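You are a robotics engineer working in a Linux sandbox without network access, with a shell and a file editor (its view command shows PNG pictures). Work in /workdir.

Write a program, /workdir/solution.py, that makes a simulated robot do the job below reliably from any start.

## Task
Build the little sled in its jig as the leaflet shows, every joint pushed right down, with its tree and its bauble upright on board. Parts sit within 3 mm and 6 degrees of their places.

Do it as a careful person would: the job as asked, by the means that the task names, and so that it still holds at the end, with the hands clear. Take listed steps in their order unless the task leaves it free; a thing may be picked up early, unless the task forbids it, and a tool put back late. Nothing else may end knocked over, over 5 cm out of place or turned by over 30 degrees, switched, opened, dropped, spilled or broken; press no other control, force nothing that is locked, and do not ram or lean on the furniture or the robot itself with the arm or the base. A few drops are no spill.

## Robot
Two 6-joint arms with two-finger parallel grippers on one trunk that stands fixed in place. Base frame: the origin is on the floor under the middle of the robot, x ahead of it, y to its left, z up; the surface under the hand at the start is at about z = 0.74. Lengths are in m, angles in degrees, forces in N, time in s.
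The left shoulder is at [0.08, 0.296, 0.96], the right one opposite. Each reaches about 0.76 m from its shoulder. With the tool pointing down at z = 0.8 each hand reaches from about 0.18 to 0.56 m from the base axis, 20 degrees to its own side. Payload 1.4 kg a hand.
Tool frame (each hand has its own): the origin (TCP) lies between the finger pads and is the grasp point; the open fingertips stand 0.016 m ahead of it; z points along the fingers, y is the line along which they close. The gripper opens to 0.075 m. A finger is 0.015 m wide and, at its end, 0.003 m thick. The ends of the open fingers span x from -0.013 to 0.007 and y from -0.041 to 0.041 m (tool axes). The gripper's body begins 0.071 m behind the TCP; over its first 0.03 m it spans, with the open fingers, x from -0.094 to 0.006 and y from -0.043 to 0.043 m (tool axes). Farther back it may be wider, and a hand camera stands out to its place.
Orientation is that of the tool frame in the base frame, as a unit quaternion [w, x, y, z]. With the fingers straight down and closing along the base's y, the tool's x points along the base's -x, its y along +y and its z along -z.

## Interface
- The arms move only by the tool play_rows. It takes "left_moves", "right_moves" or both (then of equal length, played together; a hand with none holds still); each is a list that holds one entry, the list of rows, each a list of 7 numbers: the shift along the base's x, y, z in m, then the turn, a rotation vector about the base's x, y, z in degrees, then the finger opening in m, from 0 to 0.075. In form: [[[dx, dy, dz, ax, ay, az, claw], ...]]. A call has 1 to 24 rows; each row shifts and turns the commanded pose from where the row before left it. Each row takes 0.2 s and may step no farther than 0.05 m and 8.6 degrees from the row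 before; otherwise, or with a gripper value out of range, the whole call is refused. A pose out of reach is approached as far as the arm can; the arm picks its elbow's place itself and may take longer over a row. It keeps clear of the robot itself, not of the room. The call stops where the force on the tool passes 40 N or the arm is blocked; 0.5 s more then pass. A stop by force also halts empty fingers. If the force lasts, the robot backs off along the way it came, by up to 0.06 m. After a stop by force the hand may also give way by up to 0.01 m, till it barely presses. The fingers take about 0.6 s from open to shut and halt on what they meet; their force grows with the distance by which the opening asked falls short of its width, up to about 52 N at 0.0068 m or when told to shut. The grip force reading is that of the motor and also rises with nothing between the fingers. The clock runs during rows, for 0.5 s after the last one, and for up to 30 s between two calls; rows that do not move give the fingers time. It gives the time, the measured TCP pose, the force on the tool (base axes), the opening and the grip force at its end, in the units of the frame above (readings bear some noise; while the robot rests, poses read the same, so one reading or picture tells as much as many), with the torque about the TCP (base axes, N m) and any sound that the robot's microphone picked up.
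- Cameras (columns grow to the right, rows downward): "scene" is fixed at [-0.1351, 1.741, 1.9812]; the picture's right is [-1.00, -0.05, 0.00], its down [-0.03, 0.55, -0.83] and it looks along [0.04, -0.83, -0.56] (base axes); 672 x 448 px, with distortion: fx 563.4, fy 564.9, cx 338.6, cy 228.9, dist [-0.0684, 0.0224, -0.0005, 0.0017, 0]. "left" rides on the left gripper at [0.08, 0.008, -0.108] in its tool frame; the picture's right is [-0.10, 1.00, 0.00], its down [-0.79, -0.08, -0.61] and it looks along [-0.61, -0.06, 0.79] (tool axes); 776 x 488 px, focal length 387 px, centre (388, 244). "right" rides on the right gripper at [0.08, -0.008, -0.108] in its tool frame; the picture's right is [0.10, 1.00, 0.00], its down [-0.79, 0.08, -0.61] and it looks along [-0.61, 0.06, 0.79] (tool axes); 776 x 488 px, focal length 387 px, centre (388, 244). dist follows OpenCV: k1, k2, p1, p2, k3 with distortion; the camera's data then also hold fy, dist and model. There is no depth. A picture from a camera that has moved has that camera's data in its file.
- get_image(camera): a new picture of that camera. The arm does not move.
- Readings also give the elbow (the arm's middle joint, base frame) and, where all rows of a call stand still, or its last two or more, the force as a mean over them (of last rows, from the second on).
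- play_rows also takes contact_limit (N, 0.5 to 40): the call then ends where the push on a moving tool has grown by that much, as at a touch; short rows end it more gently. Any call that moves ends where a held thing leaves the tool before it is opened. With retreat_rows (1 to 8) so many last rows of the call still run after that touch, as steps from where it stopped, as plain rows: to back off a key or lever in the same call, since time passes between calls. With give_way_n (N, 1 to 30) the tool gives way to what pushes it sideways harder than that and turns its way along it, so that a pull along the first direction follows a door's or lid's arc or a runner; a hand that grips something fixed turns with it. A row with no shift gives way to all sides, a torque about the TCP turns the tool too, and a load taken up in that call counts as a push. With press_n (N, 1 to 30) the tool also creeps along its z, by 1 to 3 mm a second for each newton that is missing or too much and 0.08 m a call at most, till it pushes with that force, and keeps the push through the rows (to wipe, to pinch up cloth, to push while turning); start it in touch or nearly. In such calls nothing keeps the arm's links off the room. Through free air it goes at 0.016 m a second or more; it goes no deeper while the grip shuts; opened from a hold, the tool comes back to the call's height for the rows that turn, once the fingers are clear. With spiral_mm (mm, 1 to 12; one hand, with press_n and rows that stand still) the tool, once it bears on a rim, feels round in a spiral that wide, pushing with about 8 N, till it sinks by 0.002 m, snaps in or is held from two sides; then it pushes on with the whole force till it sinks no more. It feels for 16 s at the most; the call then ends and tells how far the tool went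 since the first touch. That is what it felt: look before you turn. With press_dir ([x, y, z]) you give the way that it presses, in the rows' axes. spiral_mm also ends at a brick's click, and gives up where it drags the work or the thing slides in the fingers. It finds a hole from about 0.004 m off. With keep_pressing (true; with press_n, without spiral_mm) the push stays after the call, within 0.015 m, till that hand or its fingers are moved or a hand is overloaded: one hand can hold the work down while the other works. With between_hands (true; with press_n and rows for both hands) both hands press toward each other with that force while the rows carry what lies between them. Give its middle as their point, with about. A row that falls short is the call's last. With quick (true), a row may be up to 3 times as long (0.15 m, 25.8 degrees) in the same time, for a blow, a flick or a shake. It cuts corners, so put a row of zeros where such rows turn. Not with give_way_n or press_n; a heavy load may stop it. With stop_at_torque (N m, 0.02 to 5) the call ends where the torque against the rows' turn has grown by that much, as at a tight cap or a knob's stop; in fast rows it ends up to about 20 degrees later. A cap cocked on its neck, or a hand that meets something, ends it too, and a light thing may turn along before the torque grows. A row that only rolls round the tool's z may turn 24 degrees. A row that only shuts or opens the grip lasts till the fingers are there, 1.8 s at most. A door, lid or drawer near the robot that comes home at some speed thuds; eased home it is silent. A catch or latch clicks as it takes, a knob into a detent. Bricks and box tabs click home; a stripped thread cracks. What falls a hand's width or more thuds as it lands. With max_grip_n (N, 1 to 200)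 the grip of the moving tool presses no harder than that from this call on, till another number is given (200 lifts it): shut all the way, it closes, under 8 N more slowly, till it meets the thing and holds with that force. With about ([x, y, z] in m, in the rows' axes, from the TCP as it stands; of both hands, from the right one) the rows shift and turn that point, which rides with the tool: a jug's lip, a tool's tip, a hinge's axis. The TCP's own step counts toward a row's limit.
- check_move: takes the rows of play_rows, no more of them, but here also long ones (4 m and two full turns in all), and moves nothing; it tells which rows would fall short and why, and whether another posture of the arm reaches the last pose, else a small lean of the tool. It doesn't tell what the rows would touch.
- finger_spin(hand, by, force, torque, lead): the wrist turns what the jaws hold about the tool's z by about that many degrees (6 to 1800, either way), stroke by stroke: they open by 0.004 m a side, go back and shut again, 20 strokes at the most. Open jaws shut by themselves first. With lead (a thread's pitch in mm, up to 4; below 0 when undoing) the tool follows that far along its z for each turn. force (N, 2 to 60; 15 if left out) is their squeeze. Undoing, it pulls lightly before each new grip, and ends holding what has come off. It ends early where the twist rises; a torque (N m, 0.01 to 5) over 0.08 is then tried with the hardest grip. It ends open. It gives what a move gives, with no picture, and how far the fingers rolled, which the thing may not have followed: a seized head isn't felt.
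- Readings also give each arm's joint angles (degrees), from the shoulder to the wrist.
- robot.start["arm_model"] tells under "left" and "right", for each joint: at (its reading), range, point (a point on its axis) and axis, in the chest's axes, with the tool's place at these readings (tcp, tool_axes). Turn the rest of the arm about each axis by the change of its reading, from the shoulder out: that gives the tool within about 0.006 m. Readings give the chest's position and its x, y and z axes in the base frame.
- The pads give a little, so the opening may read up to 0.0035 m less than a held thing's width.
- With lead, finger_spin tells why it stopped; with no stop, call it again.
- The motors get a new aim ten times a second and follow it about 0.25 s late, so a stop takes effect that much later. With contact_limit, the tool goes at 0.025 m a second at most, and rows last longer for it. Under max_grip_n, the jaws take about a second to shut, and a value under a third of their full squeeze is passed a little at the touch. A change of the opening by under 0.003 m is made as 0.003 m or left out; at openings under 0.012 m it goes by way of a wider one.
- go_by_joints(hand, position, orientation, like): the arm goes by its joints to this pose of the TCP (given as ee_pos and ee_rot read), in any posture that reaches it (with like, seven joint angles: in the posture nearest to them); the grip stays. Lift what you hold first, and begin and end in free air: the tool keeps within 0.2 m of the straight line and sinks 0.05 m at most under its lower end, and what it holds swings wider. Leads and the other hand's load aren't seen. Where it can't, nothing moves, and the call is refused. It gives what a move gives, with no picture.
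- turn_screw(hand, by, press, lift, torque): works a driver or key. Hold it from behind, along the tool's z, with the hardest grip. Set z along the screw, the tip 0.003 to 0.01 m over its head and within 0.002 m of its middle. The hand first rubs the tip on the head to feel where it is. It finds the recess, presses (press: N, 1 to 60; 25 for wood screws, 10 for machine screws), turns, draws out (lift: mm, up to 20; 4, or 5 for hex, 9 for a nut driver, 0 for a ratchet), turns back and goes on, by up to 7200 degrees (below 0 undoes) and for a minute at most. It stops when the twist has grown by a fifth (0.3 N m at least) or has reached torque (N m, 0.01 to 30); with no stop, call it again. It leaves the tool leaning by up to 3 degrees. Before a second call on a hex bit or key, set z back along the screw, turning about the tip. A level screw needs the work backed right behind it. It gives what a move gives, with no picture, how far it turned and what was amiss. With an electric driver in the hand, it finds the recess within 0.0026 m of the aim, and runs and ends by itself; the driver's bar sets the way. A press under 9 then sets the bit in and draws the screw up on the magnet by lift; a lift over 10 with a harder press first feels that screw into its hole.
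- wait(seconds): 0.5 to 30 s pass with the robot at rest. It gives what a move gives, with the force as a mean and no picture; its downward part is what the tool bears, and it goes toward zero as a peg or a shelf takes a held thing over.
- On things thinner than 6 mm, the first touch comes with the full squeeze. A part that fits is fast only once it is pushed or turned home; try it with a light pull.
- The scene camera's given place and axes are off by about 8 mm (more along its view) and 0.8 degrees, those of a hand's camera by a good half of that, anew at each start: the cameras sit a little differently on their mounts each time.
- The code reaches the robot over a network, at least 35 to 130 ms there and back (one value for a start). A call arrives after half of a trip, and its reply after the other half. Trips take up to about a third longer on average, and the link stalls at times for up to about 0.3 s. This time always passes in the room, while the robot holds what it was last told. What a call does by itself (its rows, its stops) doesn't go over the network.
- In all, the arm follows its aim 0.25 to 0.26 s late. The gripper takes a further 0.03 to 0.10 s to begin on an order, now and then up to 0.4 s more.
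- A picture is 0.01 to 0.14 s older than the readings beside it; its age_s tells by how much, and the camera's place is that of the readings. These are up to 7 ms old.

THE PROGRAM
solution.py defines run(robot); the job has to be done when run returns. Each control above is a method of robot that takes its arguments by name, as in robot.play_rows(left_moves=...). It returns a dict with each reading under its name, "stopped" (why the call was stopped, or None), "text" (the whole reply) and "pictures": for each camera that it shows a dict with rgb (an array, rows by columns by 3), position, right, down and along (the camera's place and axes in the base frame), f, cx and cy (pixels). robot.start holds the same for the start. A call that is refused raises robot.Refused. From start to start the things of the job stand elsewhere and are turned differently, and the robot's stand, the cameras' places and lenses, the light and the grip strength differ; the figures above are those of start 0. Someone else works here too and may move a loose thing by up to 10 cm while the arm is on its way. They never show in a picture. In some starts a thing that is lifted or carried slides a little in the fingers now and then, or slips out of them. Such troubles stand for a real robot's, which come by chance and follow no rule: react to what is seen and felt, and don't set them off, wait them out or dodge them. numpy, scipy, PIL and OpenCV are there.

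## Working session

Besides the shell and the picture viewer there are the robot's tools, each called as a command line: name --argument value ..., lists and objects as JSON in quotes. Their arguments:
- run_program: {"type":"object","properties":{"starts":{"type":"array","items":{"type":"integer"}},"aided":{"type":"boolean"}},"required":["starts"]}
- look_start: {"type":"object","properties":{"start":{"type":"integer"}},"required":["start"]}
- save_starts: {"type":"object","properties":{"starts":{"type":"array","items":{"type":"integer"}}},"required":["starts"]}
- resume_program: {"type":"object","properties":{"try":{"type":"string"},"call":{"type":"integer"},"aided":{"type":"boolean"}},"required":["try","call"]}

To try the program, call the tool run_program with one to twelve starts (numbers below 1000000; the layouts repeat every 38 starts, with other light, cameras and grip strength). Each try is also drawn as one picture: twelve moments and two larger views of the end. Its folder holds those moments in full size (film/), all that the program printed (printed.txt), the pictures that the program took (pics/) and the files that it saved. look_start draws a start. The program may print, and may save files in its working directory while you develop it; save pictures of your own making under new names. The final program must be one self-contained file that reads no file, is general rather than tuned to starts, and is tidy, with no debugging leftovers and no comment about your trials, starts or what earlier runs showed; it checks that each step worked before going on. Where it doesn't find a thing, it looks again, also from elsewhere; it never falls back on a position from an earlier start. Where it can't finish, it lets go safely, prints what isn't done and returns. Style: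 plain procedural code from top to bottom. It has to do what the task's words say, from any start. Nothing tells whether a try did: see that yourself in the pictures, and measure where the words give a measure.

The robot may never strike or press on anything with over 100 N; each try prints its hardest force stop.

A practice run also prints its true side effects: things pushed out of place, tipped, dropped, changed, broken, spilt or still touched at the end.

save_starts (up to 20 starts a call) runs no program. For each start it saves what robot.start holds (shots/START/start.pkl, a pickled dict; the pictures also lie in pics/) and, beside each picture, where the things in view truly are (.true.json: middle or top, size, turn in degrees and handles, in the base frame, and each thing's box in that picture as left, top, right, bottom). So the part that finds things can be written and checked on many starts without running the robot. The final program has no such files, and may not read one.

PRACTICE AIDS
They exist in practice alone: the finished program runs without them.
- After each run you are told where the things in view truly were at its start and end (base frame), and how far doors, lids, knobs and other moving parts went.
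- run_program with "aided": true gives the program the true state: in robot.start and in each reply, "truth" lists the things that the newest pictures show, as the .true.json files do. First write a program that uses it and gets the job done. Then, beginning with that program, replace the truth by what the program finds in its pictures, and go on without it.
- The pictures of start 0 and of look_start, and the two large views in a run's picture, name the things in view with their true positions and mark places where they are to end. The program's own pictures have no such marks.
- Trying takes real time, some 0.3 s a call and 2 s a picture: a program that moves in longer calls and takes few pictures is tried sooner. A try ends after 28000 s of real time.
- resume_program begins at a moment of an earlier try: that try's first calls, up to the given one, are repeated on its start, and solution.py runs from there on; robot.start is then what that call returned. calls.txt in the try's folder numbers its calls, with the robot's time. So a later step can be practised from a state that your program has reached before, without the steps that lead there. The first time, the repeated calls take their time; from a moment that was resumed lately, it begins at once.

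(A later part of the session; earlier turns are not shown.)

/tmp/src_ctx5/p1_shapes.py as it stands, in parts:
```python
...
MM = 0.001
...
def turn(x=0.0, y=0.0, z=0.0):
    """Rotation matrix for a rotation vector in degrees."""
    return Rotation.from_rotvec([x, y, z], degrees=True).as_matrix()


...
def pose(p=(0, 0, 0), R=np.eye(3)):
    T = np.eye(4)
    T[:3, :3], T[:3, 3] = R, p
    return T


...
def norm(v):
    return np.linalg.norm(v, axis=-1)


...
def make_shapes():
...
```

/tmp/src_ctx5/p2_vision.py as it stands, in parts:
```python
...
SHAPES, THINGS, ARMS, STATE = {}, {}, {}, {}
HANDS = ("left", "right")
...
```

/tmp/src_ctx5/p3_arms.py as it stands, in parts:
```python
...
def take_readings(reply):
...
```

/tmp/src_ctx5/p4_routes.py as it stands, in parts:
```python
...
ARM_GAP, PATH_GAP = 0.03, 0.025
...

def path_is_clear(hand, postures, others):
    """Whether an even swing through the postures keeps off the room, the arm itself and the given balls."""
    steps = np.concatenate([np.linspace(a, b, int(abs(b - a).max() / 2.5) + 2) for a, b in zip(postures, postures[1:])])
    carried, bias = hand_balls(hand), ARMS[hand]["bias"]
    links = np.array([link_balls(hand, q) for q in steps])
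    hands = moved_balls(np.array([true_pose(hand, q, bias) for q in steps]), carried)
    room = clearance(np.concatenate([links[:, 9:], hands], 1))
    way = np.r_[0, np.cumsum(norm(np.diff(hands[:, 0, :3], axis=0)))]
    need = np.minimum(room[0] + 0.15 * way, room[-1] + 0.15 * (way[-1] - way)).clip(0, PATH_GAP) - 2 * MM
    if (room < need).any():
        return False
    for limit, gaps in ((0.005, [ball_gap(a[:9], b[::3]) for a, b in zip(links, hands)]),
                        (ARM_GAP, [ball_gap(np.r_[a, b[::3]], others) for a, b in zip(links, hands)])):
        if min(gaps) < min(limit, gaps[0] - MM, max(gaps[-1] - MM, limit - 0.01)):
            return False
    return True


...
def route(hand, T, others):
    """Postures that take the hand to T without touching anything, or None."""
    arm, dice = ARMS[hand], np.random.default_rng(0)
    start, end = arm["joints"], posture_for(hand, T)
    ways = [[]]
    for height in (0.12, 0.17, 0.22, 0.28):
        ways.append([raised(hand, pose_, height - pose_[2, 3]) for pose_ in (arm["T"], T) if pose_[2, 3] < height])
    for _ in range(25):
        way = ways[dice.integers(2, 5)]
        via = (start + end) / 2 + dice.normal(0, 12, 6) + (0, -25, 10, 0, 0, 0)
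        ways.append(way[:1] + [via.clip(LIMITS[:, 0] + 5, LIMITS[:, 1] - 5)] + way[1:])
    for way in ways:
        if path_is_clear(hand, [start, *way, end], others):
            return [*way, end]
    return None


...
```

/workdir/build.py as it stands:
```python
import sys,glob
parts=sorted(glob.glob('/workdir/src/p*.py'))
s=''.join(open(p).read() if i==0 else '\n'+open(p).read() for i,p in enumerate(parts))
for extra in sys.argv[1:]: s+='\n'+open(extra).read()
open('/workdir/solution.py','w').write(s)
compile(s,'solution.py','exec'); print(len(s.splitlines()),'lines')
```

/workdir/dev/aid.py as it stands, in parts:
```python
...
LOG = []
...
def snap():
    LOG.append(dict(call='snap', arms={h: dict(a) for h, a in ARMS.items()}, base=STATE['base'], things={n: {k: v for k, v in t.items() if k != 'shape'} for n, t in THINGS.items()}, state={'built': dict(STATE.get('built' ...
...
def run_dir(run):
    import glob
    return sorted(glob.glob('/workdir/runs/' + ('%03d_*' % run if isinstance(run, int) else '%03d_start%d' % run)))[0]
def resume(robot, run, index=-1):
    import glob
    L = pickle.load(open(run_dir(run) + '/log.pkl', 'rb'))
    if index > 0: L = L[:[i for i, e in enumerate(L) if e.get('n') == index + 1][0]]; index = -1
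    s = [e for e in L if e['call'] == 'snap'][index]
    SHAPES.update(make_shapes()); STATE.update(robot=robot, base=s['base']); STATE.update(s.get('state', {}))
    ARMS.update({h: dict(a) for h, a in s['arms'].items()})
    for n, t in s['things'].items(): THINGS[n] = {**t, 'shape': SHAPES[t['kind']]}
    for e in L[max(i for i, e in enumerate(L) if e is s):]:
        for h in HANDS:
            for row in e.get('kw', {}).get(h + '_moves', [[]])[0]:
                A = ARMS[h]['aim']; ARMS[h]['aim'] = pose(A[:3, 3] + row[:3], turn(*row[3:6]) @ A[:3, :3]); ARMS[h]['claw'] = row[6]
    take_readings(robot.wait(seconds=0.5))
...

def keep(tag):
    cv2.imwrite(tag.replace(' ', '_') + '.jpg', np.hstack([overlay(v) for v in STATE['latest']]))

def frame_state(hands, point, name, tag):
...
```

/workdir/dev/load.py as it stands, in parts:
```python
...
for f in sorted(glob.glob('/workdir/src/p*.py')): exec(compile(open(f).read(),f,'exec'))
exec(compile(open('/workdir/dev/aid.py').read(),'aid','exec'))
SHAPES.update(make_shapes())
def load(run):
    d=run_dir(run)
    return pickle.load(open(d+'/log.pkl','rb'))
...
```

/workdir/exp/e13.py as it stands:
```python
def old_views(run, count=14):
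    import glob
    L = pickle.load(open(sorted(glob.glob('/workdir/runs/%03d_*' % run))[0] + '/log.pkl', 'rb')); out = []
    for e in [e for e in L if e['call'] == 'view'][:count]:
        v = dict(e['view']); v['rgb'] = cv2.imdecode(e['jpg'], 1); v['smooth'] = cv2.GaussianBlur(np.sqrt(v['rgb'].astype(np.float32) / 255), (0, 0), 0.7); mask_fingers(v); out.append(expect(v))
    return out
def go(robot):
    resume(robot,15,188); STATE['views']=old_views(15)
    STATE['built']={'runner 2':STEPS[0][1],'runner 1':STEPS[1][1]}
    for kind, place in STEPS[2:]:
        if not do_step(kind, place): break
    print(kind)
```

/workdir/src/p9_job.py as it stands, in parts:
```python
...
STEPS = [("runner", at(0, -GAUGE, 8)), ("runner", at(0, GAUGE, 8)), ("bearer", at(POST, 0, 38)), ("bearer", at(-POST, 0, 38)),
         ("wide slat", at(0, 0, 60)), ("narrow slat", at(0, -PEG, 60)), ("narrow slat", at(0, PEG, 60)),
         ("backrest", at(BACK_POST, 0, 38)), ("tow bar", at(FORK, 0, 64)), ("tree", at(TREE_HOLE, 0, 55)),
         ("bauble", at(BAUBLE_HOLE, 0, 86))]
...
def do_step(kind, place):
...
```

```bash
cd /workdir && cat src/p7_survey.py src/p6_find.py
```

```text
# ---------------------------------------------------------------- taking stock

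PARTS = {"runner": 2, "bearer": 2, "wide slat": 1, "narrow slat": 2, "backrest": 1, "tow bar": 1, "tree": 1, "bauble": 1}
FIXED = spread(0, 0)


def grip_by_jig(view):
    """The grip's pose relative to the jig, from one view and an arm that is not calibrated yet; or None."""
    poses = poses_to_try("jig", [study(view)], table_grid(0.012), 6)
    guesses = [T @ flip for T in best_poses("jig", poses, [view], 7 * MM, 4, spread(8, 4, 12, 2))
               for flip in (at(), at(-6, yaw=180)) if (T @ flip)[0, 0] > 0]
    quality, T = max([judge("jig", "jig", T, [view], spread(30, 6), WIDE) for T in guesses], key=lambda r: r[0], default=(0, None))
    if quality < 0.8:
        return None
    add_thing("jig", "jig", T, FIXED)
    fit([view], ["jig"], WIDE)
    del THINGS["jig"]
    return inv(T) @ view["T"]


def calibrate(sightings):
    """Places the robot relative to the jig, and finds the arms' biases, from views with the grips' poses."""
    size = PASSING.start

    def misses(x):
        STATE["base"] = inv(pose((x[0], x[1], TABLE), turn(z=x[2])))
        for i, hand in enumerate(HANDS):
            ARMS[hand]["bias"] = np.r_[x[3 + i * size:][:size], np.zeros(6)] * BIAS_SD
        return np.concatenate([x[3:], *[twist_of(inv(true_pose(view["hand"], view["joints"], ARMS[view["hand"]]["bias"])) @ T)
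                                        / spread(1.5, 0.4) for view, T in sightings]])

    view, T = sightings[0]
    jig = inv(STATE["base"]) @ view["T"] @ inv(T)
    misses(least_squares(misses, np.r_[jig[:2, 3], heading(jig[:, 0]), np.zeros(2 * size)], x_scale="jac", max_nfev=15).x)
    add_thing("jig", "jig", at(), FIXED)


def learn_from(views, names):
    """Goes through the views in their order and learns the arms' biases anew from the named things."""
    for hand, arm in ARMS.items():
        arm["covariance"], last = np.diag(BIAS_SD ** 2), arm["joints"]
        mine = [view for view in views if view["hand"] == hand]
        for view in sorted(mine, key=lambda v: -len(edges_in_sight(v, "jig", {"jig": at()}, {})[0])):
            forget(hand, last, view["joints"])
            last, result = view["joints"], fit([expect(view)], names, WIDE)
            count = sum(n for _, n in result.values())
            if count > 80 and sum(share * n for share, n in result.values()) > 0.7 * count:
                learn(view)
            else:
                expect(view)
        forget(hand, last, arm["joints"])
        arm["T"] = true_pose(hand, arm["joints"], arm["bias"])


def names_of(kind):
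    return [kind if PARTS.get(kind, 1) == 1 else f"{kind} {i + 1}" for i in range(PARTS.get(kind, 1))]


def find_on_table(name, kind, views, spots):
    """Looks for a thing in its holder's seats, then on the table at the spots."""
    holder, seats = SEATS.get(kind, (None, ()))
    seats = THINGS[holder]["T"] @ np.array(seats) if holder in THINGS else np.zeros((0, 4, 4))
    if find(name, kind, views, seats) and THINGS[name]["quality"] > 0.78:
        return True
    THINGS.pop(name, None)
    spots = spots if kind in ("bauble", "wide slat", "narrow slat") and "slat rest" in THINGS else spots[support_under(spots) == 0]
    return find(name, kind, views, np.r_[seats, poses_to_try(kind, views, spots, 12 if kind == "tree" else 6)])


def take_stock(views, first=True):
    """Enters whatever the views show and is not known yet."""
    if "leaflet" not in THINGS:
        poses = np.array([at(x, y, 0, yaw) for x in range(110, 290, 8) for y in range(-120, 121, 8) for yaw in range(-15, 16, 2)])
        find("leaflet", "leaflet", views, poses, 5 * MM, 3, spread(5, 1.5, 0, 0))
        print('leaflet', round(STATE['quality'], 2), end=' ')
        for view in views:
            del view["colours"]
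    wide, close = table_spots(views, 0.008, 0.12), table_spots(views, 0.005, 0.05)
    for kind in ("rack", "ornament rack", "wide slat", "narrow slat", "slat rest", "runner", "backrest", "bearer", "tow bar", "bauble", "tree"):
        if kind == "tow bar" and first:
            names = [name for name in THINGS if name != "leaflet"]
            fit(views, names)
            for name in names[1:]:
                THINGS[name]["sd"] = spread(1, 0.5, 0.3, 0.2)
            learn_from(views, names)
        for name in names_of(kind):
            if name not in THINGS:
                t0 = time.time()
                find_on_table(name, kind, views, wide if kind in ("rack", "wide slat", "narrow slat") else close)
                print(name[:4], '%.2f/%.0fs' % (STATE['quality'], time.time() - t0), end=' ')


def watch_from(hand, x, y, z, yaw, pitch):
    side = 1 if hand == "left" else -1
    return STATE["base"] @ pose((x, y * side, TABLE + z), turn(z=yaw * side) @ turn(y=-pitch) @ DOWNWARD)


def survey():
    """Looks over the table with both hands, calibrates them on the jig and enters what is there."""
    views = [look(hand) for hand in HANDS]
    for hand in HANDS:
        play(hand, [], claw=0.012, rest=1)
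        swing_through(hand, [posture_for(hand, parking_pose(hand))])
    for hand in HANDS:
        for place in ((0.31, 0.38, 0.24, -15, -5), (0.4, 0.38, 0.25, -25, 5), (0.47, 0.33, 0.24, 0, 22),
                      (0.45, 0.1, 0.24, -10, 22), (0.38, 0.11, 0.25, 0, 5), (0.31, 0.12, 0.24, 0, -6)):
            swing_through(hand, [posture_for(hand, watch_from(hand, *place))])
            views.append(look(hand))
        swing_through(hand, [posture_for(hand, parking_pose(hand))])
        fit_camera_mount(hand, [view for view in views if view["hand"] == hand][::2])
    sightings = [(view, grip_by_jig(expect(view))) for view in views]
    calibrate([(view, T) for view, T in sightings if T is not None])
    learn_from(views, ["jig"])
    take_stock(views)
    STATE["views"] = views


def free_spots(others, radius):
    """A few places on the bare table, well apart, with so much room around them."""
    spots = table_grid(0.02, (0.26, -0.6), (0.62, 0.5))
    around = spots[:, None] + np.c_[disc(0, 0, radius * 0.8), np.zeros(24)][::2]
    bare = bare_share(STATE["views"], around.reshape(-1, 3)).reshape(len(spots), -1).min(1) > 0.5
    room = np.min([distance_to(THINGS[name]["shape"], THINGS[name]["T"], spots + UP * 3 * MM, 0.15) for name in others], 0)
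    chosen = []
    for spot in sorted(spots[bare & (room > radius)], key=norm):
        if all(norm(spot - other) > 0.09 for other in chosen):
            chosen.append(spot)
    return chosen[:5]

# ---------------------------------------------------------------- finding things
# Many poses of a shape are scored against the colours and the edges of several views at once; the
# best ones are fitted and then judged by how well their edges and colours match.

WOODEN, REDDISH, BLUISH, WHITE, GOLDEN, BARE = range(6)
COLOUR_OF = np.array([WOODEN, WOODEN, WOODEN, WOODEN, REDDISH, BLUISH, WHITE, GOLDEN, BARE, WHITE])
HOLDERS = {"jig": 16, "rack": 11, "slat rest": 13, "ornament rack": 16}
GOOD = {"leaflet": 0.45, "rack": 0.5, "slat rest": 0.45, "bauble": 0.4, "tree": 0.62, "bearer": 0.7, "tow bar": 0.55, "backrest": 0.55}
SEATS = {
    "runner": ("rack", [at(2.4, -40, 4), at(2.4, -85, 4)]),
    "bearer": ("rack", [at(-15, 42, 4), at(-85, 42, 4)]),
    "backrest": ("rack", [at(65, 42, 4)]),
    "slat rest": ("wide slat", [at(0, 0, -13)]),
    "tree": ("ornament rack", [at(0, -40, 5)]),
}


def ramp(x, low, high):
    return np.clip((x - low) / (high - low), 0, 1)


def sample(view, points):
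    """Rows and columns of points (camera frame) in a picture, and which of them are in sight."""
    uv = pixels(view, points).clip(-1, 2000) + 0.5
    rows, columns = view["free"].shape
    v, u = uv[..., 1].astype(int).clip(0, rows - 1), uv[..., 0].astype(int).clip(0, columns - 1)
    return v, u, (points[..., 2] > 0.05) & (uv > 0).all(-1) & (uv < (columns, rows)).all(-1) & view["free"][v, u]


def table_grid(step, low=(0.2, -0.75), high=(0.8, 0.55)):
    """Points of the table's plane, in the world frame."""
    x, y = np.meshgrid(*[np.arange(a, b, step) for a, b in zip(low, high)])
    return apply(STATE["base"], np.c_[x.ravel(), y.ravel(), np.full(x.size, TABLE)]) * (1, 1, 0)


def study(view):
    """Adds to a view how much each pixel has of each colour, and its distance from edges of each direction."""
    if "colours" in view:
        return view
    logs, arm = np.log(cv2.GaussianBlur(view["rgb"], (0, 0), 0.8) + np.float32(8)), ARMS[view["hand"]]
    v, u, seen = sample(view, apply(inv(camera_of(view)), table_grid(0.005, (0.25, -0.4), (0.65, 0.45))))
    grey = logs[v[seen], u[seen]]
    grey = grey[(abs(grey[:, 0] - grey[:, 2] + 0.1) < 0.3) & (abs(grey[:, 0] - grey[:, 1]) < 0.2) & (grey[:, 1] > 4)]
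    if len(grey) > 200 or "grey" not in arm:
        arm["grey"] = np.median(grey, 0) if len(grey) else np.full(3, 4.8)
    r, g, b = np.moveaxis(logs - arm["grey"], -1, 0)
    red, dull = ramp(r - g, 0.55, 0.8), 1 - ramp(np.maximum(abs(r - b), abs(r - g) * 2), 0.12, 0.25)
    weight = (dull * (abs(g) < 0.3)).astype(np.float32)
    light = g - cv2.blur(g.astype(np.float32) * weight, (91, 91)) / (cv2.blur(weight, (91, 91)) + 0.02)
    view["colours"] = (255 * np.array([
        ramp(r - b, 0.15, 0.35) * ramp(g - b, 0.03, 0.15) * (1 - red), red, ramp(b - r, 0.1, 0.35),
        ramp(2 * light + r - g, 0.08, 0.3) * (1 - ramp(abs(r - b), 0.3, 0.45)),
        ramp(2 * g - b - r, 0.14, 0.24) * ramp(g - b, 0.28, 0.4) * ramp(r - g, 0.05, 0.1),
        dull * ramp(light, -0.5, -0.3) * (1 - ramp(light, 0.15, 0.3))])).astype(np.uint8)
    if "leaflet" in THINGS:
        outline = apply(inv(camera_of(view)) @ THINGS["leaflet"]["T"], SHAPES["leaflet"]["point"] * 1.04 - X * 6 * MM)
        outline = pixels(view, outline[outline[:, 2] > 0.03]).astype(np.int32)
        if len(outline) > 2:
            cv2.fillConvexPoly(view["colours"][WHITE], cv2.convexHull(outline), 50)
    dx, dy = (cv2.Sobel(view["smooth"] * 400, cv2.CV_32F, *order) for order in ((1, 0), (0, 1)))
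    channel = np.argmax(dx ** 2 + dy ** 2, -1)[..., None]
    dx, dy = (np.take_along_axis(d, channel, -1)[..., 0] for d in (dx, dy))
    edge = (cv2.Canny(dx.astype(np.int16), dy.astype(np.int16), 25, 55, L2gradient=True) > 0) & view["free"]
    direction = np.arctan2(dx, -dy) / np.pi * 8
    view["edges"] = np.array([cv2.distanceTransform((~(edge & (abs((direction - k + 4) % 8 - 4) < 0.85))).astype(np.uint8),
                                                    cv2.DIST_L2, 3).clip(0, 60) * 4 for k in range(8)], np.uint8)
    return view


def colour_spots(shape, count):
    """Points just inside a shape, with their colours."""
    points, colours = shape["point"] - (shape["a"] + shape["b"]) * 1.8 * MM, COLOUR_OF[shape["finish"][:, 0]]
    if PAPER in shape["finish"]:
        low = shape["point"][:, 2] < 0.04
        outside = (shape["point"] + shape["b"] * 8 * MM)[low] - X * 6 * MM
        points = np.r_[(shape["point"] - shape["b"] * 4 * MM)[low], outside]
        colours = np.repeat([WHITE, BARE], low.sum())
    if "ball" in shape:
        points, colours = unit(np.random.default_rng(0).normal(size=(count, 3))) * shape["ball"] * 0.95, np.full(count, BLUISH)
    k = np.linspace(0, len(points) - 1, count).astype(int)
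    return points[k], colours[k]


def carried(T, vectors, shift=1):
    return vectors.astype(np.float32) @ np.swapaxes(T[:, :3, :3], 1, 2) + T[:, None, :3, 3] * shift


def colour_score(shape, poses, views, count):
    points, colours = colour_spots(shape, count)
    total, seen_total = np.zeros(len(poses)), 0.4 * count
    for view in views:
        v, u, seen = sample(view, carried((inv(camera_of(view)) @ poses).astype(np.float32), points))
        total, seen_total = total + (view["colours"][colours, v, u] * seen).sum(1) / 255, seen_total + seen.sum(1)
    return total / seen_total


def edge_score(shape, poses, views, count, slack):
    k = np.linspace(0, len(shape["point"]) - 1, count).astype(int)
    total, seen_total = np.zeros(len(poses)), 0.25 * count
    for view in views:
        T = (inv(camera_of(view)) @ poses).astype(np.float32)
        if "ball" in shape:
            P, along, _ = ball_outline(shape["ball"], T[:, :3, 3], count)
            v, u, seen = sample(view, P)
        else:
            P, along = carried(T, shape["point"][k]), carried(T, shape["along"][k], 0)
            sees_a, sees_b = ((carried(T, shape[face][k], 0) * P).sum(-1) < 0 for face in "ab")
            v, u, seen = sample(view, P)
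            seen &= np.where(shape["kind"][k] == SMOOTH, sees_a ^ sees_b, sees_a | sees_b)
        d = along[..., :2] - P[..., :2] * along[..., 2:] / P[..., 2:].clip(0.01)
        direction = np.round(np.arctan2(d[..., 1], d[..., 0]) / np.pi * 8).astype(int) % 8
        miss = view["edges"][direction, v, u] / (4 * (0.7 + slack * view["f"] / P[..., 2].clip(0.05)))
        total, seen_total = total + (np.exp(-0.5 * miss ** 2) * seen).sum(1), seen_total + seen.sum(1)
    return total / seen_total


def score(shape, poses, views, count, slack):
    views = [view for view in views if sample(view, apply(inv(camera_of(view)) @ poses[0], shape["point"]))[2].any()
             or sample(view, apply(inv(camera_of(view)), poses[:, :3, 3]))[2].any()]
    parts = [colour_score(shape, some, views, count // 2).clip(0, 0.6) *
             (0.2 + edge_score(shape, some, views, count, slack))
             for some in np.array_split(poses, len(poses) // 4000 + 1)]
    return np.concatenate(parts)


def best_views(views, point, count):
    """The views that show most of the surroundings of a point, from nearest."""
    around = point + np.array(list(product((-0.04, 0, 0.04), (-0.04, 0, 0.04), (0, 0.02))))
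    local = [apply(inv(camera_of(view)), around) for view in views]
    worth = [sample(view, P)[2].mean() / max(norm(P).mean(), 0.25) for view, P in zip(views, local)]
    return [views[i] for i in np.argsort(worth)[::-1][:count] if worth[i] > 0]


def bare_share(views, points):
    """How much like bare table each point looks, in the view where it does most."""
    best = np.zeros(len(points))
    for view in views:
        v, u, seen = sample(view, apply(inv(camera_of(view)), points))
        best = np.maximum(best, cv2.blur(study(view)["colours"][BARE], (5, 5))[v, u] * seen / 255)
    return best


def table_spots(views, step, reach):
    """The points of the table within reach of a stretch that is seen bare, and not behind the leaflet."""
    coarse, spots = table_grid(0.01), table_grid(step)
    if "leaflet" in THINGS:
        behind = lambda P: (apply(inv(THINGS["leaflet"]["T"]), P) * (-1, 1, 0)).T
        coarse, spots = (P[(behind(P)[0] > 0) | (abs(behind(P)[1]) > 0.21)] for P in (coarse, spots))
    bare = coarse[bare_share(views, coarse) > 0.8]
    bare = bare[cKDTree(bare).query_ball_point(bare, 0.021, return_length=True) >= 8]
    return spots[cKDTree(bare).query(spots)[0] < reach]


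def support_under(points):
    height = np.zeros(len(points))
    for name, top in HOLDERS.items():
        if name in THINGS:
            local, (low, high) = apply(inv(THINGS[name]["T"]), points), bounds_of(SHAPES[name])
            height[((local > low) & (local < high))[:, :2].all(1)] = top * MM
    return height


def rests_to_try(kind):
    if kind == "bauble":
        return [(BALL, turn()), (BALL + 12.5, turn())]
    if kind in ("wide slat", "narrow slat"):
        return [(0, turn()), (13, turn())]
    return [(height, R) for height, R, _ in RESTS.get(kind, [(0, turn(), 0)])][:2 if kind == "bearer" else None]


def poses_to_try(kind, views, spots, turn_step):
    """Resting poses over the spots at which the views show the thing's colour."""
    points, colours = colour_spots(SHAPES[kind], 200)
    k = norm(points - points.mean(0)).argmin()
    anchor, poses = points[k] * (kind != "bauble"), []
    masks = [cv2.dilate(view["colours"][colours[k]], np.ones((9, 9))) for view in views]
    for height, R in rests_to_try(kind):
        places = spots + UP * (height * MM + (R @ anchor)[2])
        total, seen_total = 0, 0.3
        for view, mask in zip(views, masks):
            v, u, seen = sample(view, apply(inv(camera_of(view)), places))
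            total, seen_total = total + mask[v, u] / 255 * seen, seen_total + seen
        places = places[total / seen_total > 0.5]
        upright = SYMMETRIES.get(kind) is SPINS and R[2, 2] > 0.99
        half = kind in ("narrow slat", "tow bar", "bearer") and R[2, 2] > 0.99
        for yaw in np.arange(0, 180 if half else 360, 360 if upright else turn_step):
            T = np.tile(pose(R=turn(z=yaw) @ R), (len(places), 1, 1))
            T[:, :3, 3] = places - T[:, :3, :3] @ anchor
            poses.append(T)
    return np.concatenate(poses)


def jittered(T, middle, sd, dice, count=250):
    moves = np.tile(np.eye(4), (count, 1, 1))
    steps = dice.normal(size=(count, 6)) * sd * (np.arange(count) > 0)[:, None]
    moves[:, :3, :3] = Rotation.from_rotvec(steps[:, 3:], degrees=True).as_matrix()
    centre = apply(T, middle)
    moves[:, :3, 3] = steps[:, :3] + centre - moves[:, :3, :3] @ centre
    return moves @ T


def alike(kind, A, B, within):
    """Whether two poses of a shape put it in much the same place."""
    points = SHAPES[kind]["point"][::7]
    return cdist(apply(A, points), apply(B, points)).min(1).max() < within + 3 * MM


def overlapping(kind, poses, count, depth):
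    """At which of the poses a thing of this kind would stick in something else."""
    inner = carried(poses, colour_spots(SHAPES[kind], count)[0])
    inside = np.zeros(inner.shape[:2], bool)
    for thing in THINGS.values():
        if not thing["hand"]:
            inside |= distance_to(thing["shape"], thing["T"], inner.reshape(-1, 3), 0.005).reshape(inside.shape) < -depth
    return inside.mean(1) > 0.12


def best_poses(kind, poses, views, slack, count, freedom):
    """The best few distinct poses, each polished by trying its neighbours."""
    shape, dice, found = SHAPES[kind], np.random.default_rng(0), []
    if len(poses) > 3000:
        poses = poses[np.argsort(-score(shape, poses, views, 24, slack * 1.3))[:6000]]
    if len(poses) > 10:
        poses = poses[~overlapping(kind, poses, 16, 0)][:3000]
    for T in poses[np.argsort(-score(shape, poses, views, 120, slack))[:150]] if len(poses) else ():
        if len(found) < count and not any(alike(kind, T, other, 2 * slack) for other in found):
            found.append(T)
    for i, T in enumerate(found):
        near = best_views(views, apply(T, middle_of(kind)), 5)
        for share in (1, 0.6, 0.3, 0.15) if near else ():
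            tries = jittered(found[i], middle_of(kind) * (kind != "bauble"), freedom * share, dice)
            found[i] = tries[score(shape, tries, near, 120, slack * share).argmax()]
    return found


def capped(T, views, within=180):
    """A bauble's pose, turned so that its cap lies where the views show gold."""
    dice = np.random.default_rng(0)
    cap = np.array([(x, y, z) for z in (23, 26, 29) for x, y in arc(0, 0, 4.5, 0, 300, 6)]) * MM
    points, weights = np.r_[cap, cap * (2, 2, 1)], np.repeat([1, -0.6], len(cap))
    for angle in (within / 2, 8, 3):
        tries = jittered(T, np.zeros(3), spread(0, 0, 0, angle), dice, 2000 if angle > 20 else 200)
        total = -1e-4 * np.degrees(np.arccos((tries[:, :3, 2] @ T[:3, 2]).clip(-1, 1))) - 99 * (tries[:, 2, 2] < -0.6)
        for view in views:
            M = inv(camera_of(view)) @ tries
            P, centre = carried(M, points), M[:, None, :3, 3]
            v, u, seen = sample(view, P)
            seen &= (((P - centre) * unit(P)).sum(-1) < 0) | (norm(np.cross(centre, unit(P))) > BALL * MM)
            total = total + ((study(view)["colours"][GOLDEN, v, u] / 255 - 0.15 * (weights > 0)) * seen) @ weights
        T = tries[total.argmax()]
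    return T


def judge(name, kind, T, views, sd, stages=NEAR):
    """Fits one guess and says how good it is, from 0 to 1; the views stay as they were."""
    near = [dict(view) for view in best_views(views, apply(T, middle_of(kind)), 4)]
    add_thing(name, kind, T, sd)
    share, count = fit(near, [name], FINE if kind == "bauble" else stages)[name] if near else (0, 0)
    if kind == "bauble":
        THINGS[name]["T"] = capped(THINGS[name]["T"], near)
    thing = THINGS.pop(name)
    bad = overlapping(kind, thing["T"][None], 150, -0.5 * MM)[0]
    colour = colour_score(thing["shape"], thing["T"][None], near, 100)[0] if near else 0
    return share * count / (count + 10) * ramp(colour, 0.1, 0.45) * (not bad), thing["T"]


def find(name, kind, views, poses, slack=3 * MM, count=4, freedom=spread(3, 4, 0, 0), sd=spread(4, 4, 1, 1)):
    """Looks for a thing at the given poses and enters it if the pictures bear it out."""
    upright = poses[:, 2, 2] > 0.9
    guesses = [T for some in (poses[upright], poses[~upright]) for T in best_poses(kind, some, views, slack, count, freedom)]
    quality, T = max([judge(name, kind, T, views, sd) for T in guesses], key=lambda r: r[0], default=(0, None))
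    STATE["quality"] = quality
    if quality > GOOD.get(kind, 0.65):
        add_thing(name, kind, T, sd)
        THINGS[name]["quality"] = quality
    return name in THINGS
```

```bash
cd /workdir && python3 - <<'E'
s=open('src/p4_routes.py').read()
s=s.replace('''def path_is_clear(hand, postures, others):''','''def path_is_clear(hand, postures, others, caution):''')
s=s.replace('''.clip(0, PATH_GAP) - 2 * MM
''','''.clip(0, PATH_GAP) * caution - 2 * MM
''')
s=s.replace('''    for way in ways:
        if path_is_clear(hand, [start, *way, end], others):
            return [*way, end]
''','''    for caution, some in ((1, ways[:5]), (0.7, ways), (0.35, ways[:12])):
        for way in some:
            if path_is_clear(hand, [start, *way, end], others, caution):
                return [*way, end]
''')
open('src/p4_routes.py','w').write(s)
s=open('dev/aid.py').read()
s+='''
def resume_any(robot, options):
    """options: (run, start, global call). Picks the one whose last readings match."""
    r = robot.wait(seconds=0.5); best = None
    for run, start, n in options:
        L = pickle.load(open(run_dir((run, start)) + '/log.pkl', 'rb'))
        cut = [i for i, e in enumerate(L) if e.get('n') == n][0]
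        while cut + 1 < len(L) and L[cut + 1]['call'] in ('view',): cut += 1
        nxt = [e for e in L[cut + 1:] if e['call'] == 'snap']
        L = L[:cut + 1]
        last = [e for e in L if 'left_ee_pos' in e.get('r', {})][-1]['r']
        d = sum(norm(np.subtract(last[h + '_ee_pos'], r[h + '_ee_pos'])) for h in HANDS)
        if best is None or d < best[0]: best = (d, L, n, (run, start), nxt)
    d, L, n, key, nxt = best
    s = [e for e in L if e['call'] == 'snap'][-1]
    SHAPES.update(make_shapes()); STATE.update(robot=robot, base=s['base']); STATE.update(s.get('state', {}))
    ARMS.update({h: dict(a) for h, a in s['arms'].items()})
    for name, t in s['things'].items(): THINGS[name] = {**t, 'shape': SHAPES[t['kind']]}
    for e in L[max(i for i, e in enumerate(L) if e is s):]:
        for h in HANDS:
            for row in e.get('kw', {}).get(h + '_moves', [[]])[0]:
                A = ARMS[h]['aim']; ARMS[h]['aim'] = pose(A[:3, 3] + row[:3], turn(*row[3:6]) @ A[:3, :3]); ARMS[h]['claw'] = row[6]
    take_readings(r); robot.n = n + 1
    root = L[0].get('root', key); LOG[0]['root'] = root
    STATE['views'] = old_views(root)
    print('resumed', key, n, 'miss %.4f' % d)
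'''
s=s.replace("def keep(tag):\n","def keep(tag):\n    snap()\n")
open('dev/aid.py','w').write(s)
E
cat > exp/e18.py <<'E'
def go(robot):
    resume_any(robot, [(31,11,94),(31,2,107),(31,3,198)])
    for kind, place in STEPS[len(STATE['built']):]:
        if not do_step(kind, place): break
    print(kind)
E
python3 build.py dev/aid.py exp/e18.py
```

```text
1955 lines
```

resume_program --try "031_start11" --call 94

```text
start 11: the program crashed; ended at 132 s after 1 calls; force stops 0; side effects: none; picture: runs/032_start11/film.png
truly, at the start (base frame, m): sled runner middle [0.398, 0.359, 0.778], turned -90.0 degrees; sled runner middle [0.398, 0.314, 0.778], turned -90.0 degrees; cross bearer middle [0.252, 0.269, 0.756], turned -176.0 degrees; cross bearer middle [0.393, 0.441, 0.76], turned -90.0 degrees; backrest middle [0.473, 0.441, 0.784], turned -90.0 degrees; narrow slat middle [0.292, 0.014, 0.756], turned -90.0 degrees; narrow slat middle [0.293, -0.106, 0.756], turned -90.0 degrees; wide slat middle [0.293, -0.046, 0.756], turned -90.0 degrees; tow bar middle [0.238, 0.117, 0.748], turned 160.0 degrees; small bauble middle [0.511, 0.065, 0.772], turned -128.0 degrees; mini yarn tree middle [0.512, -0.115, 0.777], turned -104.0 degrees; slat rest middle [0.293, -0.046, 0.746], turned -90.0 degrees; slotted rack middle [0.408, 0.399, 0.745], turned -90.0 degrees; ornament rack middle [0.438, 0.005, 0.748], turned -111.0 degrees; green mailer left inner wall middle [0.325, -0.276, 0.741], turned to -0.0 degrees (shut 90.0, open 0.0); leaflet middle [0.678, 0.201, 0.873], turned -94.0 degrees
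truly, at the end (base frame, m): sled runner middle [0.398, 0.359, 0.778], turned -90.0 degrees; sled runner middle [0.407, 0.14, 0.782], turned -90.0 degrees; cross bearer middle [0.252, 0.269, 0.756], turned -176.0 degrees; cross bearer middle [0.393, 0.441, 0.76], turned -90.0 degrees; backrest middle [0.473, 0.441, 0.784], turned -90.0 degrees; narrow slat middle [0.292, 0.014, 0.756], turned -90.0 degrees; narrow slat middle [0.293, -0.106, 0.756], turned -90.0 degrees; wide slat middle [0.293, -0.046, 0.756], turned -90.0 degrees; tow bar middle [0.238, 0.117, 0.748], turned 160.0 degrees; small bauble middle [0.511, 0.065, 0.772], turned -128.0 degrees; mini yarn tree middle [0.512, -0.115, 0.777], turned -104.0 degrees; ornament rack middle [0.438, 0.005, 0.748], turned -111.0 degrees; slat rest middle [0.293, -0.046, 0.746], turned -90.0 degrees; leaflet middle [0.678, 0.201, 0.873], turned -94.0 degrees; slotted rack middle [0.408, 0.399, 0.745], turned -90.0 degrees; green mailer left inner wall middle [0.325, -0.276, 0.741], turned to -0.0 degrees (shut 90.0, open 0.0)
truly, parts that move: green mailer left inner wall turns from 90 (shut) to 0 (open) degrees: -0 at the start, -0 to -0 on the way, -0 at the end; green mailer left outer wall turns from 90 (shut) to 0 (open) degrees: -0 at the start, -0 to -0 on the way, -0 at the end; green mailer left back ear turns from 90 (shut) to 0 (open) degrees: 0 at the start, 0 to 0 on the way, 0 at the end; green mailer left wall top turns from 90 (shut) to 0 (open) degrees: -0 at the start, -0 to -0 on the way, -0 at the end; green mailer back wall turns from 90 (shut) to 0 (open) degrees: -0 at the start, -0 to -0 on the way, -0 at the end; green mailer left lid wing turns from 90 (shut) to 0 (open) degrees: 0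 at the start, 0 to 0 on the way, 0 at the end
Traceback (most recent call last):
  File "solution.py", line 1903, in run
    try: go(robot)
         ~~^^^^^^^
  File "solution.py", line 1952, in go
    resume_any(robot, [(31,11,94),(31,2,107),(31,3,198)])
    ~~~~~~~~~~^^^^^^^^^^^^^^^^^^^^^^^^^^^^^^^^^^^^^^^^^^^
  File "solution.py", line 1948, in resume_any
    STATE['views'] = old_views(root)
                     ^^^^^^^^^
NameError: name 'old_views' is not defined
```

resume_program --try "031_start2" --call 107

```text
start 2: the program crashed; ended at 153 s after 1 calls; force stops 0; side effects: none; picture: runs/033_start2/film.png
truly, at the start (base frame, m): sled runner middle [0.418, 0.279, 0.778], turned -89.0 degrees; sled runner middle [0.419, 0.234, 0.778], turned -89.0 degrees; cross bearer middle [0.263, 0.197, 0.756], turned -107.0 degrees; cross bearer middle [0.412, 0.361, 0.76], turned -89.0 degrees; backrest middle [0.492, 0.362, 0.784], turned -89.0 degrees; narrow slat middle [0.338, -0.03, 0.756], turned -98.0 degrees; narrow slat middle [0.322, -0.149, 0.756], turned -98.0 degrees; wide slat middle [0.33, -0.09, 0.756], turned -98.0 degrees; tow bar middle [0.597, 0.296, 0.748], turned -85.0 degrees; small bauble middle [0.55, -0.118, 0.772], turned 165.0 degrees; mini yarn tree middle [0.48, -0.195, 0.777], turned 122.0 degrees; green mailer left front ear middle [0.305, -0.413, 0.741], turned to -0.0 degrees (shut 90.0, open 0.0); green mailer left outer wall middle [0.375, -0.395, 0.741], turned to -0.0 degrees (shut 90.0, open 0.0); green mailer left wall top middle [0.375, -0.36, 0.741], turned to -0.0 degrees (shut 90.0, open 0.0); green mailer left inner wall middle [0.375, -0.326, 0.741], turned to -0.0 degrees (shut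 90.0, open 0.0); green mailer front wall middle [0.303, -0.53, 0.741], turned to -0.0 degrees (shut 90.0, open 0.0)
truly, at the end (base frame, m): sled runner middle [0.418, 0.279, 0.778], turned -89.0 degrees; sled runner middle [0.457, 0.09, 0.782], turned -90.0 degrees; cross bearer middle [0.263, 0.197, 0.756], turned -107.0 degrees; cross bearer middle [0.412, 0.361, 0.76], turned -89.0 degrees; backrest middle [0.492, 0.362, 0.784], turned -89.0 degrees; narrow slat middle [0.338, -0.03, 0.756], turned -98.0 degrees; narrow slat middle [0.322, -0.149, 0.756], turned -98.0 degrees; wide slat middle [0.33, -0.09, 0.756], turned -98.0 degrees; tow bar middle [0.597, 0.296, 0.748], turned -85.0 degrees; small bauble middle [0.55, -0.118, 0.772], turned 165.0 degrees; mini yarn tree middle [0.48, -0.195, 0.777], turned 122.0 degrees; ornament rack middle [0.506, -0.027, 0.748], turned -71.0 degrees; slat rest middle [0.33, -0.09, 0.746], turned -98.0 degrees; leaflet middle [0.741, 0.081, 0.873], turned -91.0 degrees; slotted rack middle [0.428, 0.319, 0.745], turned -89.0 degrees; green mailer left inner wall middle [0.375, -0.326, 0.741], turned to -0.0 degrees (shut 90.0, open 0.0)
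truly, parts that move: green mailer left front ear turns from 90 (shut) to 0 (open) degrees: -0 at the start, -0 to -0 on the way, -0 at the end; green mailer left outer wall turns from 90 (shut) to 0 (open) degrees: -0 at the start, -0 to -0 on the way, -0 at the end; green mailer left wall top turns from 90 (shut) to 0 (open) degrees: -0 at the start, -0 to -0 on the way, -0 at the end; green mailer left inner wall turns from 90 (shut) to 0 (open) degrees: -0 at the start, -0 to -0 on the way, -0 at the end; green mailer front wall turns from 90 (shut) to 0 (open) degrees: -0 at the start, -0 to -0 on the way, -0 at the end; green mailer left back ear turns from 90 (shut) to 0 (open) degrees: 0 at the start, 0 to 0 on the way, 0 at the end; green mailer left lid wing turns from 90 (shut) to 0 (open) degrees: 0 at the start, 0 to 0 on the way, 0 at the end
Traceback (most recent call last):
  File "solution.py", line 1903, in run
    try: go(robot)
         ~~^^^^^^^
  File "solution.py", line 1952, in go
    resume_any(robot, [(31,11,94),(31,2,107),(31,3,198)])
    ~~~~~~~~~~^^^^^^^^^^^^^^^^^^^^^^^^^^^^^^^^^^^^^^^^^^^
  File "solution.py", line 1948, in resume_any
    STATE['views'] = old_views(root)
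                     ^^^^^^^^^
NameError: name 'old_views' is not defined
```

```bash
cd /workdir && sed -n 1,6p exp/e13.py >> dev/aid.py && python3 - <<'E'
s=open('/workdir/dev/aid.py').read()
s=s.replace("sorted(glob.glob('/workdir/runs/%03d_*' % run))[0] + '/log.pkl'","run_dir(run) + '/log.pkl'")
open('/workdir/dev/aid.py','w').write(s)
s=open('/workdir/build.py').read()
s+='''
import dis,builtins,types
code=compile(s,'solution.py','exec'); used=set(); made=set(dir(builtins))
def walk(c,top):
    for i in dis.get_instructions(c):
        if i.opname in('LOAD_GLOBAL','LOAD_NAME'): used.add(i.argval)
        if i.opname in('STORE_NAME','STORE_GLOBAL'): made.add(i.argval)
    for k in c.co_consts:
        if isinstance(k,types.CodeType): walk(k,False)
walk(code,True)
print('undefined:',sorted(used-made)); print('unused:',sorted(made-used-set(dir(builtins))) if len(sys.argv)==1 else '')
'''
open('/workdir/build.py','w').write(s)
E
tail -8 dev/aid.py; python3 build.py dev/aid.py exp/e18.py
```

```text
    STATE['views'] = old_views(root)
    print('resumed', key, n, 'miss %.4f' % d)
def old_views(run, count=14):
    import glob
    L = pickle.load(open(run_dir(run) + '/log.pkl', 'rb')); out = []
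    for e in [e for e in L if e['call'] == 'view'][:count]:
        v = dict(e['view']); v['rgb'] = cv2.imdecode(e['jpg'], 1); v['smooth'] = cv2.GaussianBlur(np.sqrt(v['rgb'].astype(np.float32) / 255), (0, 0), 0.7); mask_fingers(v); out.append(expect(v))
    return out
1961 lines
undefined: []
unused: 
```

resume_program --try "031_start11" --call 94

```text
start 11: the program ran to its end; ended at 320 s after 191 calls; force stops 0; side effects: none; picture: runs/034_start11/film.png
truly, at the start (base frame, m): sled runner middle [0.398, 0.359, 0.778], turned -90.0 degrees; sled runner middle [0.398, 0.314, 0.778], turned -90.0 degrees; cross bearer middle [0.252, 0.269, 0.756], turned -176.0 degrees; cross bearer middle [0.393, 0.441, 0.76], turned -90.0 degrees; backrest middle [0.473, 0.441, 0.784], turned -90.0 degrees; narrow slat middle [0.292, 0.014, 0.756], turned -90.0 degrees; narrow slat middle [0.293, -0.106, 0.756], turned -90.0 degrees; wide slat middle [0.293, -0.046, 0.756], turned -90.0 degrees; tow bar middle [0.238, 0.117, 0.748], turned 160.0 degrees; small bauble middle [0.511, 0.065, 0.772], turned -128.0 degrees; mini yarn tree middle [0.512, -0.115, 0.777], turned -104.0 degrees; slat rest middle [0.293, -0.046, 0.746], turned -90.0 degrees; slotted rack middle [0.408, 0.399, 0.745], turned -90.0 degrees; ornament rack middle [0.438, 0.005, 0.748], turned -111.0 degrees; green mailer left inner wall middle [0.325, -0.276, 0.741], turned to -0.0 degrees (shut 90.0, open 0.0); leaflet middle [0.678, 0.201, 0.873], turned -94.0 degrees
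truly, at the end (base frame, m): sled runner middle [0.407, 0.218, 0.782], turned -90.0 degrees; sled runner middle [0.407, 0.139, 0.782], turned -90.0 degrees; cross bearer middle [0.472, 0.179, 0.802], turned 90.0 degrees; cross bearer middle [0.393, 0.441, 0.76], turned -90.0 degrees; backrest middle [0.473, 0.441, 0.784], turned -90.0 degrees; narrow slat middle [0.292, 0.014, 0.756], turned -90.0 degrees; narrow slat middle [0.293, -0.106, 0.756], turned -90.0 degrees; wide slat middle [0.293, -0.046, 0.756], turned -90.0 degrees; tow bar middle [0.238, 0.117, 0.748], turned 160.0 degrees; small bauble middle [0.511, 0.065, 0.772], turned -128.0 degrees; mini yarn tree middle [0.512, -0.115, 0.777], turned -104.0 degrees; slat rest middle [0.293, -0.046, 0.746], turned -90.0 degrees; ornament rack middle [0.438, 0.005, 0.748], turned -111.0 degrees; leaflet middle [0.678, 0.201, 0.873], turned -94.0 degrees; slotted rack middle [0.408, 0.399, 0.745], turned -90.0 degrees; green mailer left inner wall middle [0.325, -0.276, 0.741], turned to -0.0 degrees (shut 90.0, open 0.0)
truly, parts that move: green mailer left inner wall turns from 90 (shut) to 0 (open) degrees: -0 at the start, -0 to -0 on the way, -0 at the end
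resumed (31, 11) 94 miss 0.0005
bearer
```

```bash
cd /workdir && grep -n "" runs/034_start11/notes.txt | sed -n '18,80p' | cut -c1-170
```

```text
18:164   F [0.9 -0.3 -4.0] [-0.6 0.1 0.1] [-0.2 0.1 -0.1] [0.1 0.0 0.1] 
19:167   F [1.0 -0.3 -5.4] [-0.6 0.1 0.0] [-0.2 0.1 -0.1] [0.1 0.0 0.1] 
20:170   F [1.1 -0.4 -6.9] [-0.6 0.1 -0.1] [-0.2 -0.0 -0.1] [0.0 0.0 0.1] 
21:173   F [1.3 -0.4 -7.0] [-0.6 0.1 0.0] [-0.1 0.1 -0.1] [0.0 0.0 0.1] 
22:176 in [0.1 0.2 0.2 -0.1 0.1 -0.1]
23:184 sled r1(0.0 -0.2 -0.0 -0.0 -0.0 0.0|0.9) r2(0.1 0.1 -0.2 -0.4 -0.1 -0.2|0.9)
24:184 bearer 2 plan ('left', True, '1.2', '8') [52.5 0.0 59.0 -0.0 -0.0 -90.0]
25:187 pick bearer 2 0.80/245 [-0.2 -0.3 0.3 -0.5 0.1 -0.1] [0.7 -0.1 45.1 0.4 -0.3 -0.0]
26:189 pick bearer 2 0.88/250 [-0.2 -0.3 0.3 -0.7 0.1 -0.1] [-0.3 0.4 19.4 0.2 -0.1 -0.0]
27:195 pick bearer 2 0.86/253 [-0.3 -0.4 0.3 -0.9 0.1 -0.1] [0.2 0.1 -0.5 0.1 0.1 0.0]
28:196 width 0.0074 50.8
29:201 over bearer 2 0.91/274 slid [0.1 -0.1 -0.2 0.3 0.1 0.0] miss [3.4 0.2 17.4 0.5 -0.1 0.2]
30:207 over bearer 2 0.90/297 slid [-0.0 -0.0 0.0 0.1 -0.0 -0.0] miss [0.4 -1.0 -0.4 -0.1 -0.0 -0.4]
31:210 over bearer 2 0.90/294 slid [-0.0 -0.0 0.0 0.0 -0.0 -0.0] miss [0.2 -0.6 -0.4 -0.1 0.0 -0.1]
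32:215 over bearer 2 0.89/290 slid [0.0 -0.0 -0.1 0.0 -0.1 0.0] miss [0.4 0.7 -0.7 0.1 -0.1 0.1]
33:218 over bearer 2 0.90/290 slid [0.0 -0.0 -0.0 -0.0 -0.0 0.0] miss [0.4 0.6 -0.3 0.1 -0.2 0.1]
34:229 down [-0.2 -0.6 13.7 -0.2 -0.0 0.0]
35:232   F [0.0 0.0 -1.5] [-0.5 -2.3 13.5] [-0.2 0.0 -0.9] [0.1 -0.0 -0.1] [0.2 0.2 3.5] 
36:235   F [0.1 0.2 -1.5] [0.5 -2.5 13.5] [-0.1 0.0 -0.7] [0.1 -0.0 -0.1] [0.2 0.2 3.5] 
37:238   F [-0.1 0.5 -2.7] [0.3 -2.3 13.7] [-0.3 -0.2 -0.5] [0.1 -0.0 -0.1] [0.2 0.2 3.3] 
38:241   F [-0.1 0.8 -3.9] [0.2 -2.6 13.4] [-0.0 -0.0 -0.4] [0.1 0.0 -0.1] [0.2 0.2 3.6] 
39:244   F [-0.2 1.3 -5.3] [0.2 -2.4 13.5] [-0.1 -0.2 -0.3] [0.1 -0.0 -0.1] [0.2 0.2 3.4] 
40:247   F [-0.2 1.8 -6.8] [0.2 -2.6 13.0] [-0.1 -0.3 -0.3] [0.1 -0.0 -0.1] [0.2 0.2 3.7] 
41:250   F [-0.2 2.6 -8.5] [0.2 -2.7 12.6] [-0.1 -0.0 -0.3] [0.1 -0.0 -0.1] [0.2 0.2 3.9] 
42:253   F [-0.3 3.1 -10.4] [0.1 -2.7 11.9] [-0.4 -0.2 -0.3] [0.1 -0.0 -0.1] [0.2 0.2 3.8] 
43:256   F [-0.3 3.6 -12.4] [0.2 -2.8 10.2] [-0.2 -0.1 -0.3] [0.1 -0.0 -0.1] [0.2 0.2 3.8] 
44:259   F [-0.5 4.1 -12.4] [-0.2 -0.4 9.8] [-0.4 0.0 0.5] [0.1 0.2 -3.6] [-0.6 0.3 3.4] 
45:262   F [-0.1 3.3 -14.7] [-0.4 -0.3 9.5] [-0.8 -0.1 0.7] [0.2 0.3 -3.8] [-0.7 0.1 2.3] 
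46:265   F [0.1 3.4 -17.1] [-0.4 -0.2 9.4] [-1.0 0.1 0.6] [0.2 0.3 -3.9] [-0.7 0.1 2.4] 
47:268   F [0.3 3.4 -19.8] [-0.4 -0.1 9.3] [-1.1 -0.0 0.5] [0.1 0.3 -3.9] [-0.7 0.1 2.2] 
48:271   F [0.6 3.4 -22.8] [-0.3 -0.1 9.2] [-1.1 -0.0 0.4] [0.1 0.3 -3.9] [-0.7 0.1 2.1] 
49:274   F [0.8 3.5 -24.0] [-0.3 -0.0 9.2] [-1.2 0.2 0.3] [0.1 0.3 -3.9] [-0.6 0.1 2.0] 
50:277 in [-0.2 -0.3 9.3 -1.2 0.3 0.3]
51:285 sled r1(0.1 -0.2 0.1 0.7 0.0 -0.1|0.9) r2(-0.4 0.2 0.2 3.5 -0.1 -0.1|0.9) b2(-0.2 -1.3 8.3 0.2 0.2 0.3|0.9)
```

```bash
cd /workdir && ls runs/034_start11/*.jpg && cat dev/m.py && sed -n '/^def make_shapes/,/^def /p' src/p1_shapes.py | head -90
```

```text
runs/034_start11/bearer_2_end.jpg
runs/034_start11/bearer_2_in.jpg
runs/034_start11/bearer_2_over.jpg
runs/034_start11/runner_2_end.jpg
runs/034_start11/runner_2_in.jpg
runs/034_start11/runner_2_over.jpg
import cv2,numpy as np,sys,glob
d=sorted(glob.glob(f'/workdir/runs/{int(sys.argv[1]):03d}_*'))[0]+'/'
ims=[cv2.imread(d+n+('' if n.endswith('g') and '.' in n else '.png')) for n in sys.argv[2:]]
if len(ims)%2 and len(ims)>1: ims.append(ims[0]*0)
im=ims[0] if len(ims)==1 else np.vstack([np.hstack(ims[i:i+2]) for i in range(0,len(ims),2)])
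cv2.imwrite('/workdir/pics/a.png',im)
def make_shapes():
    return {
        "leaflet": leaflet_shape(),
        "jig": jig_shape(), "rack": rack_shape(), "slat rest": slat_rest_shape(),
        "ornament rack": board(rectangle(0, 0, 58, 138, 4), 16, [disc(0, 38, 12), disc(0, -40, 4)]),
        "runner": runner_shape(), "bearer": bearer_shape(),
        "wide slat": slat_shape(32, PLY, [disc(TREE_HOLE, 0, 3.2), disc(BAUBLE_HOLE, 0, 10.3)]),
        "narrow slat": slat_shape(20, RED),
        "backrest": prism(FEET + arc(0, 49.6, 55, 180, 0, 25, 30.4), -4, 4, "x", RED, BURNT),
        "tow bar": tow_bar_shape(),
        "tree": joined(cone(0, 11, 3, 3, PLY, ends=(0,)), cone(11, 22, 10.5, 10.5, BURNT, ends=(0,)),
                       cone(22, 75, 14, 3.2, YARN, slices=6)),
        "bauble": bauble_shape(),
    }


def depth_at(body, xy):
```

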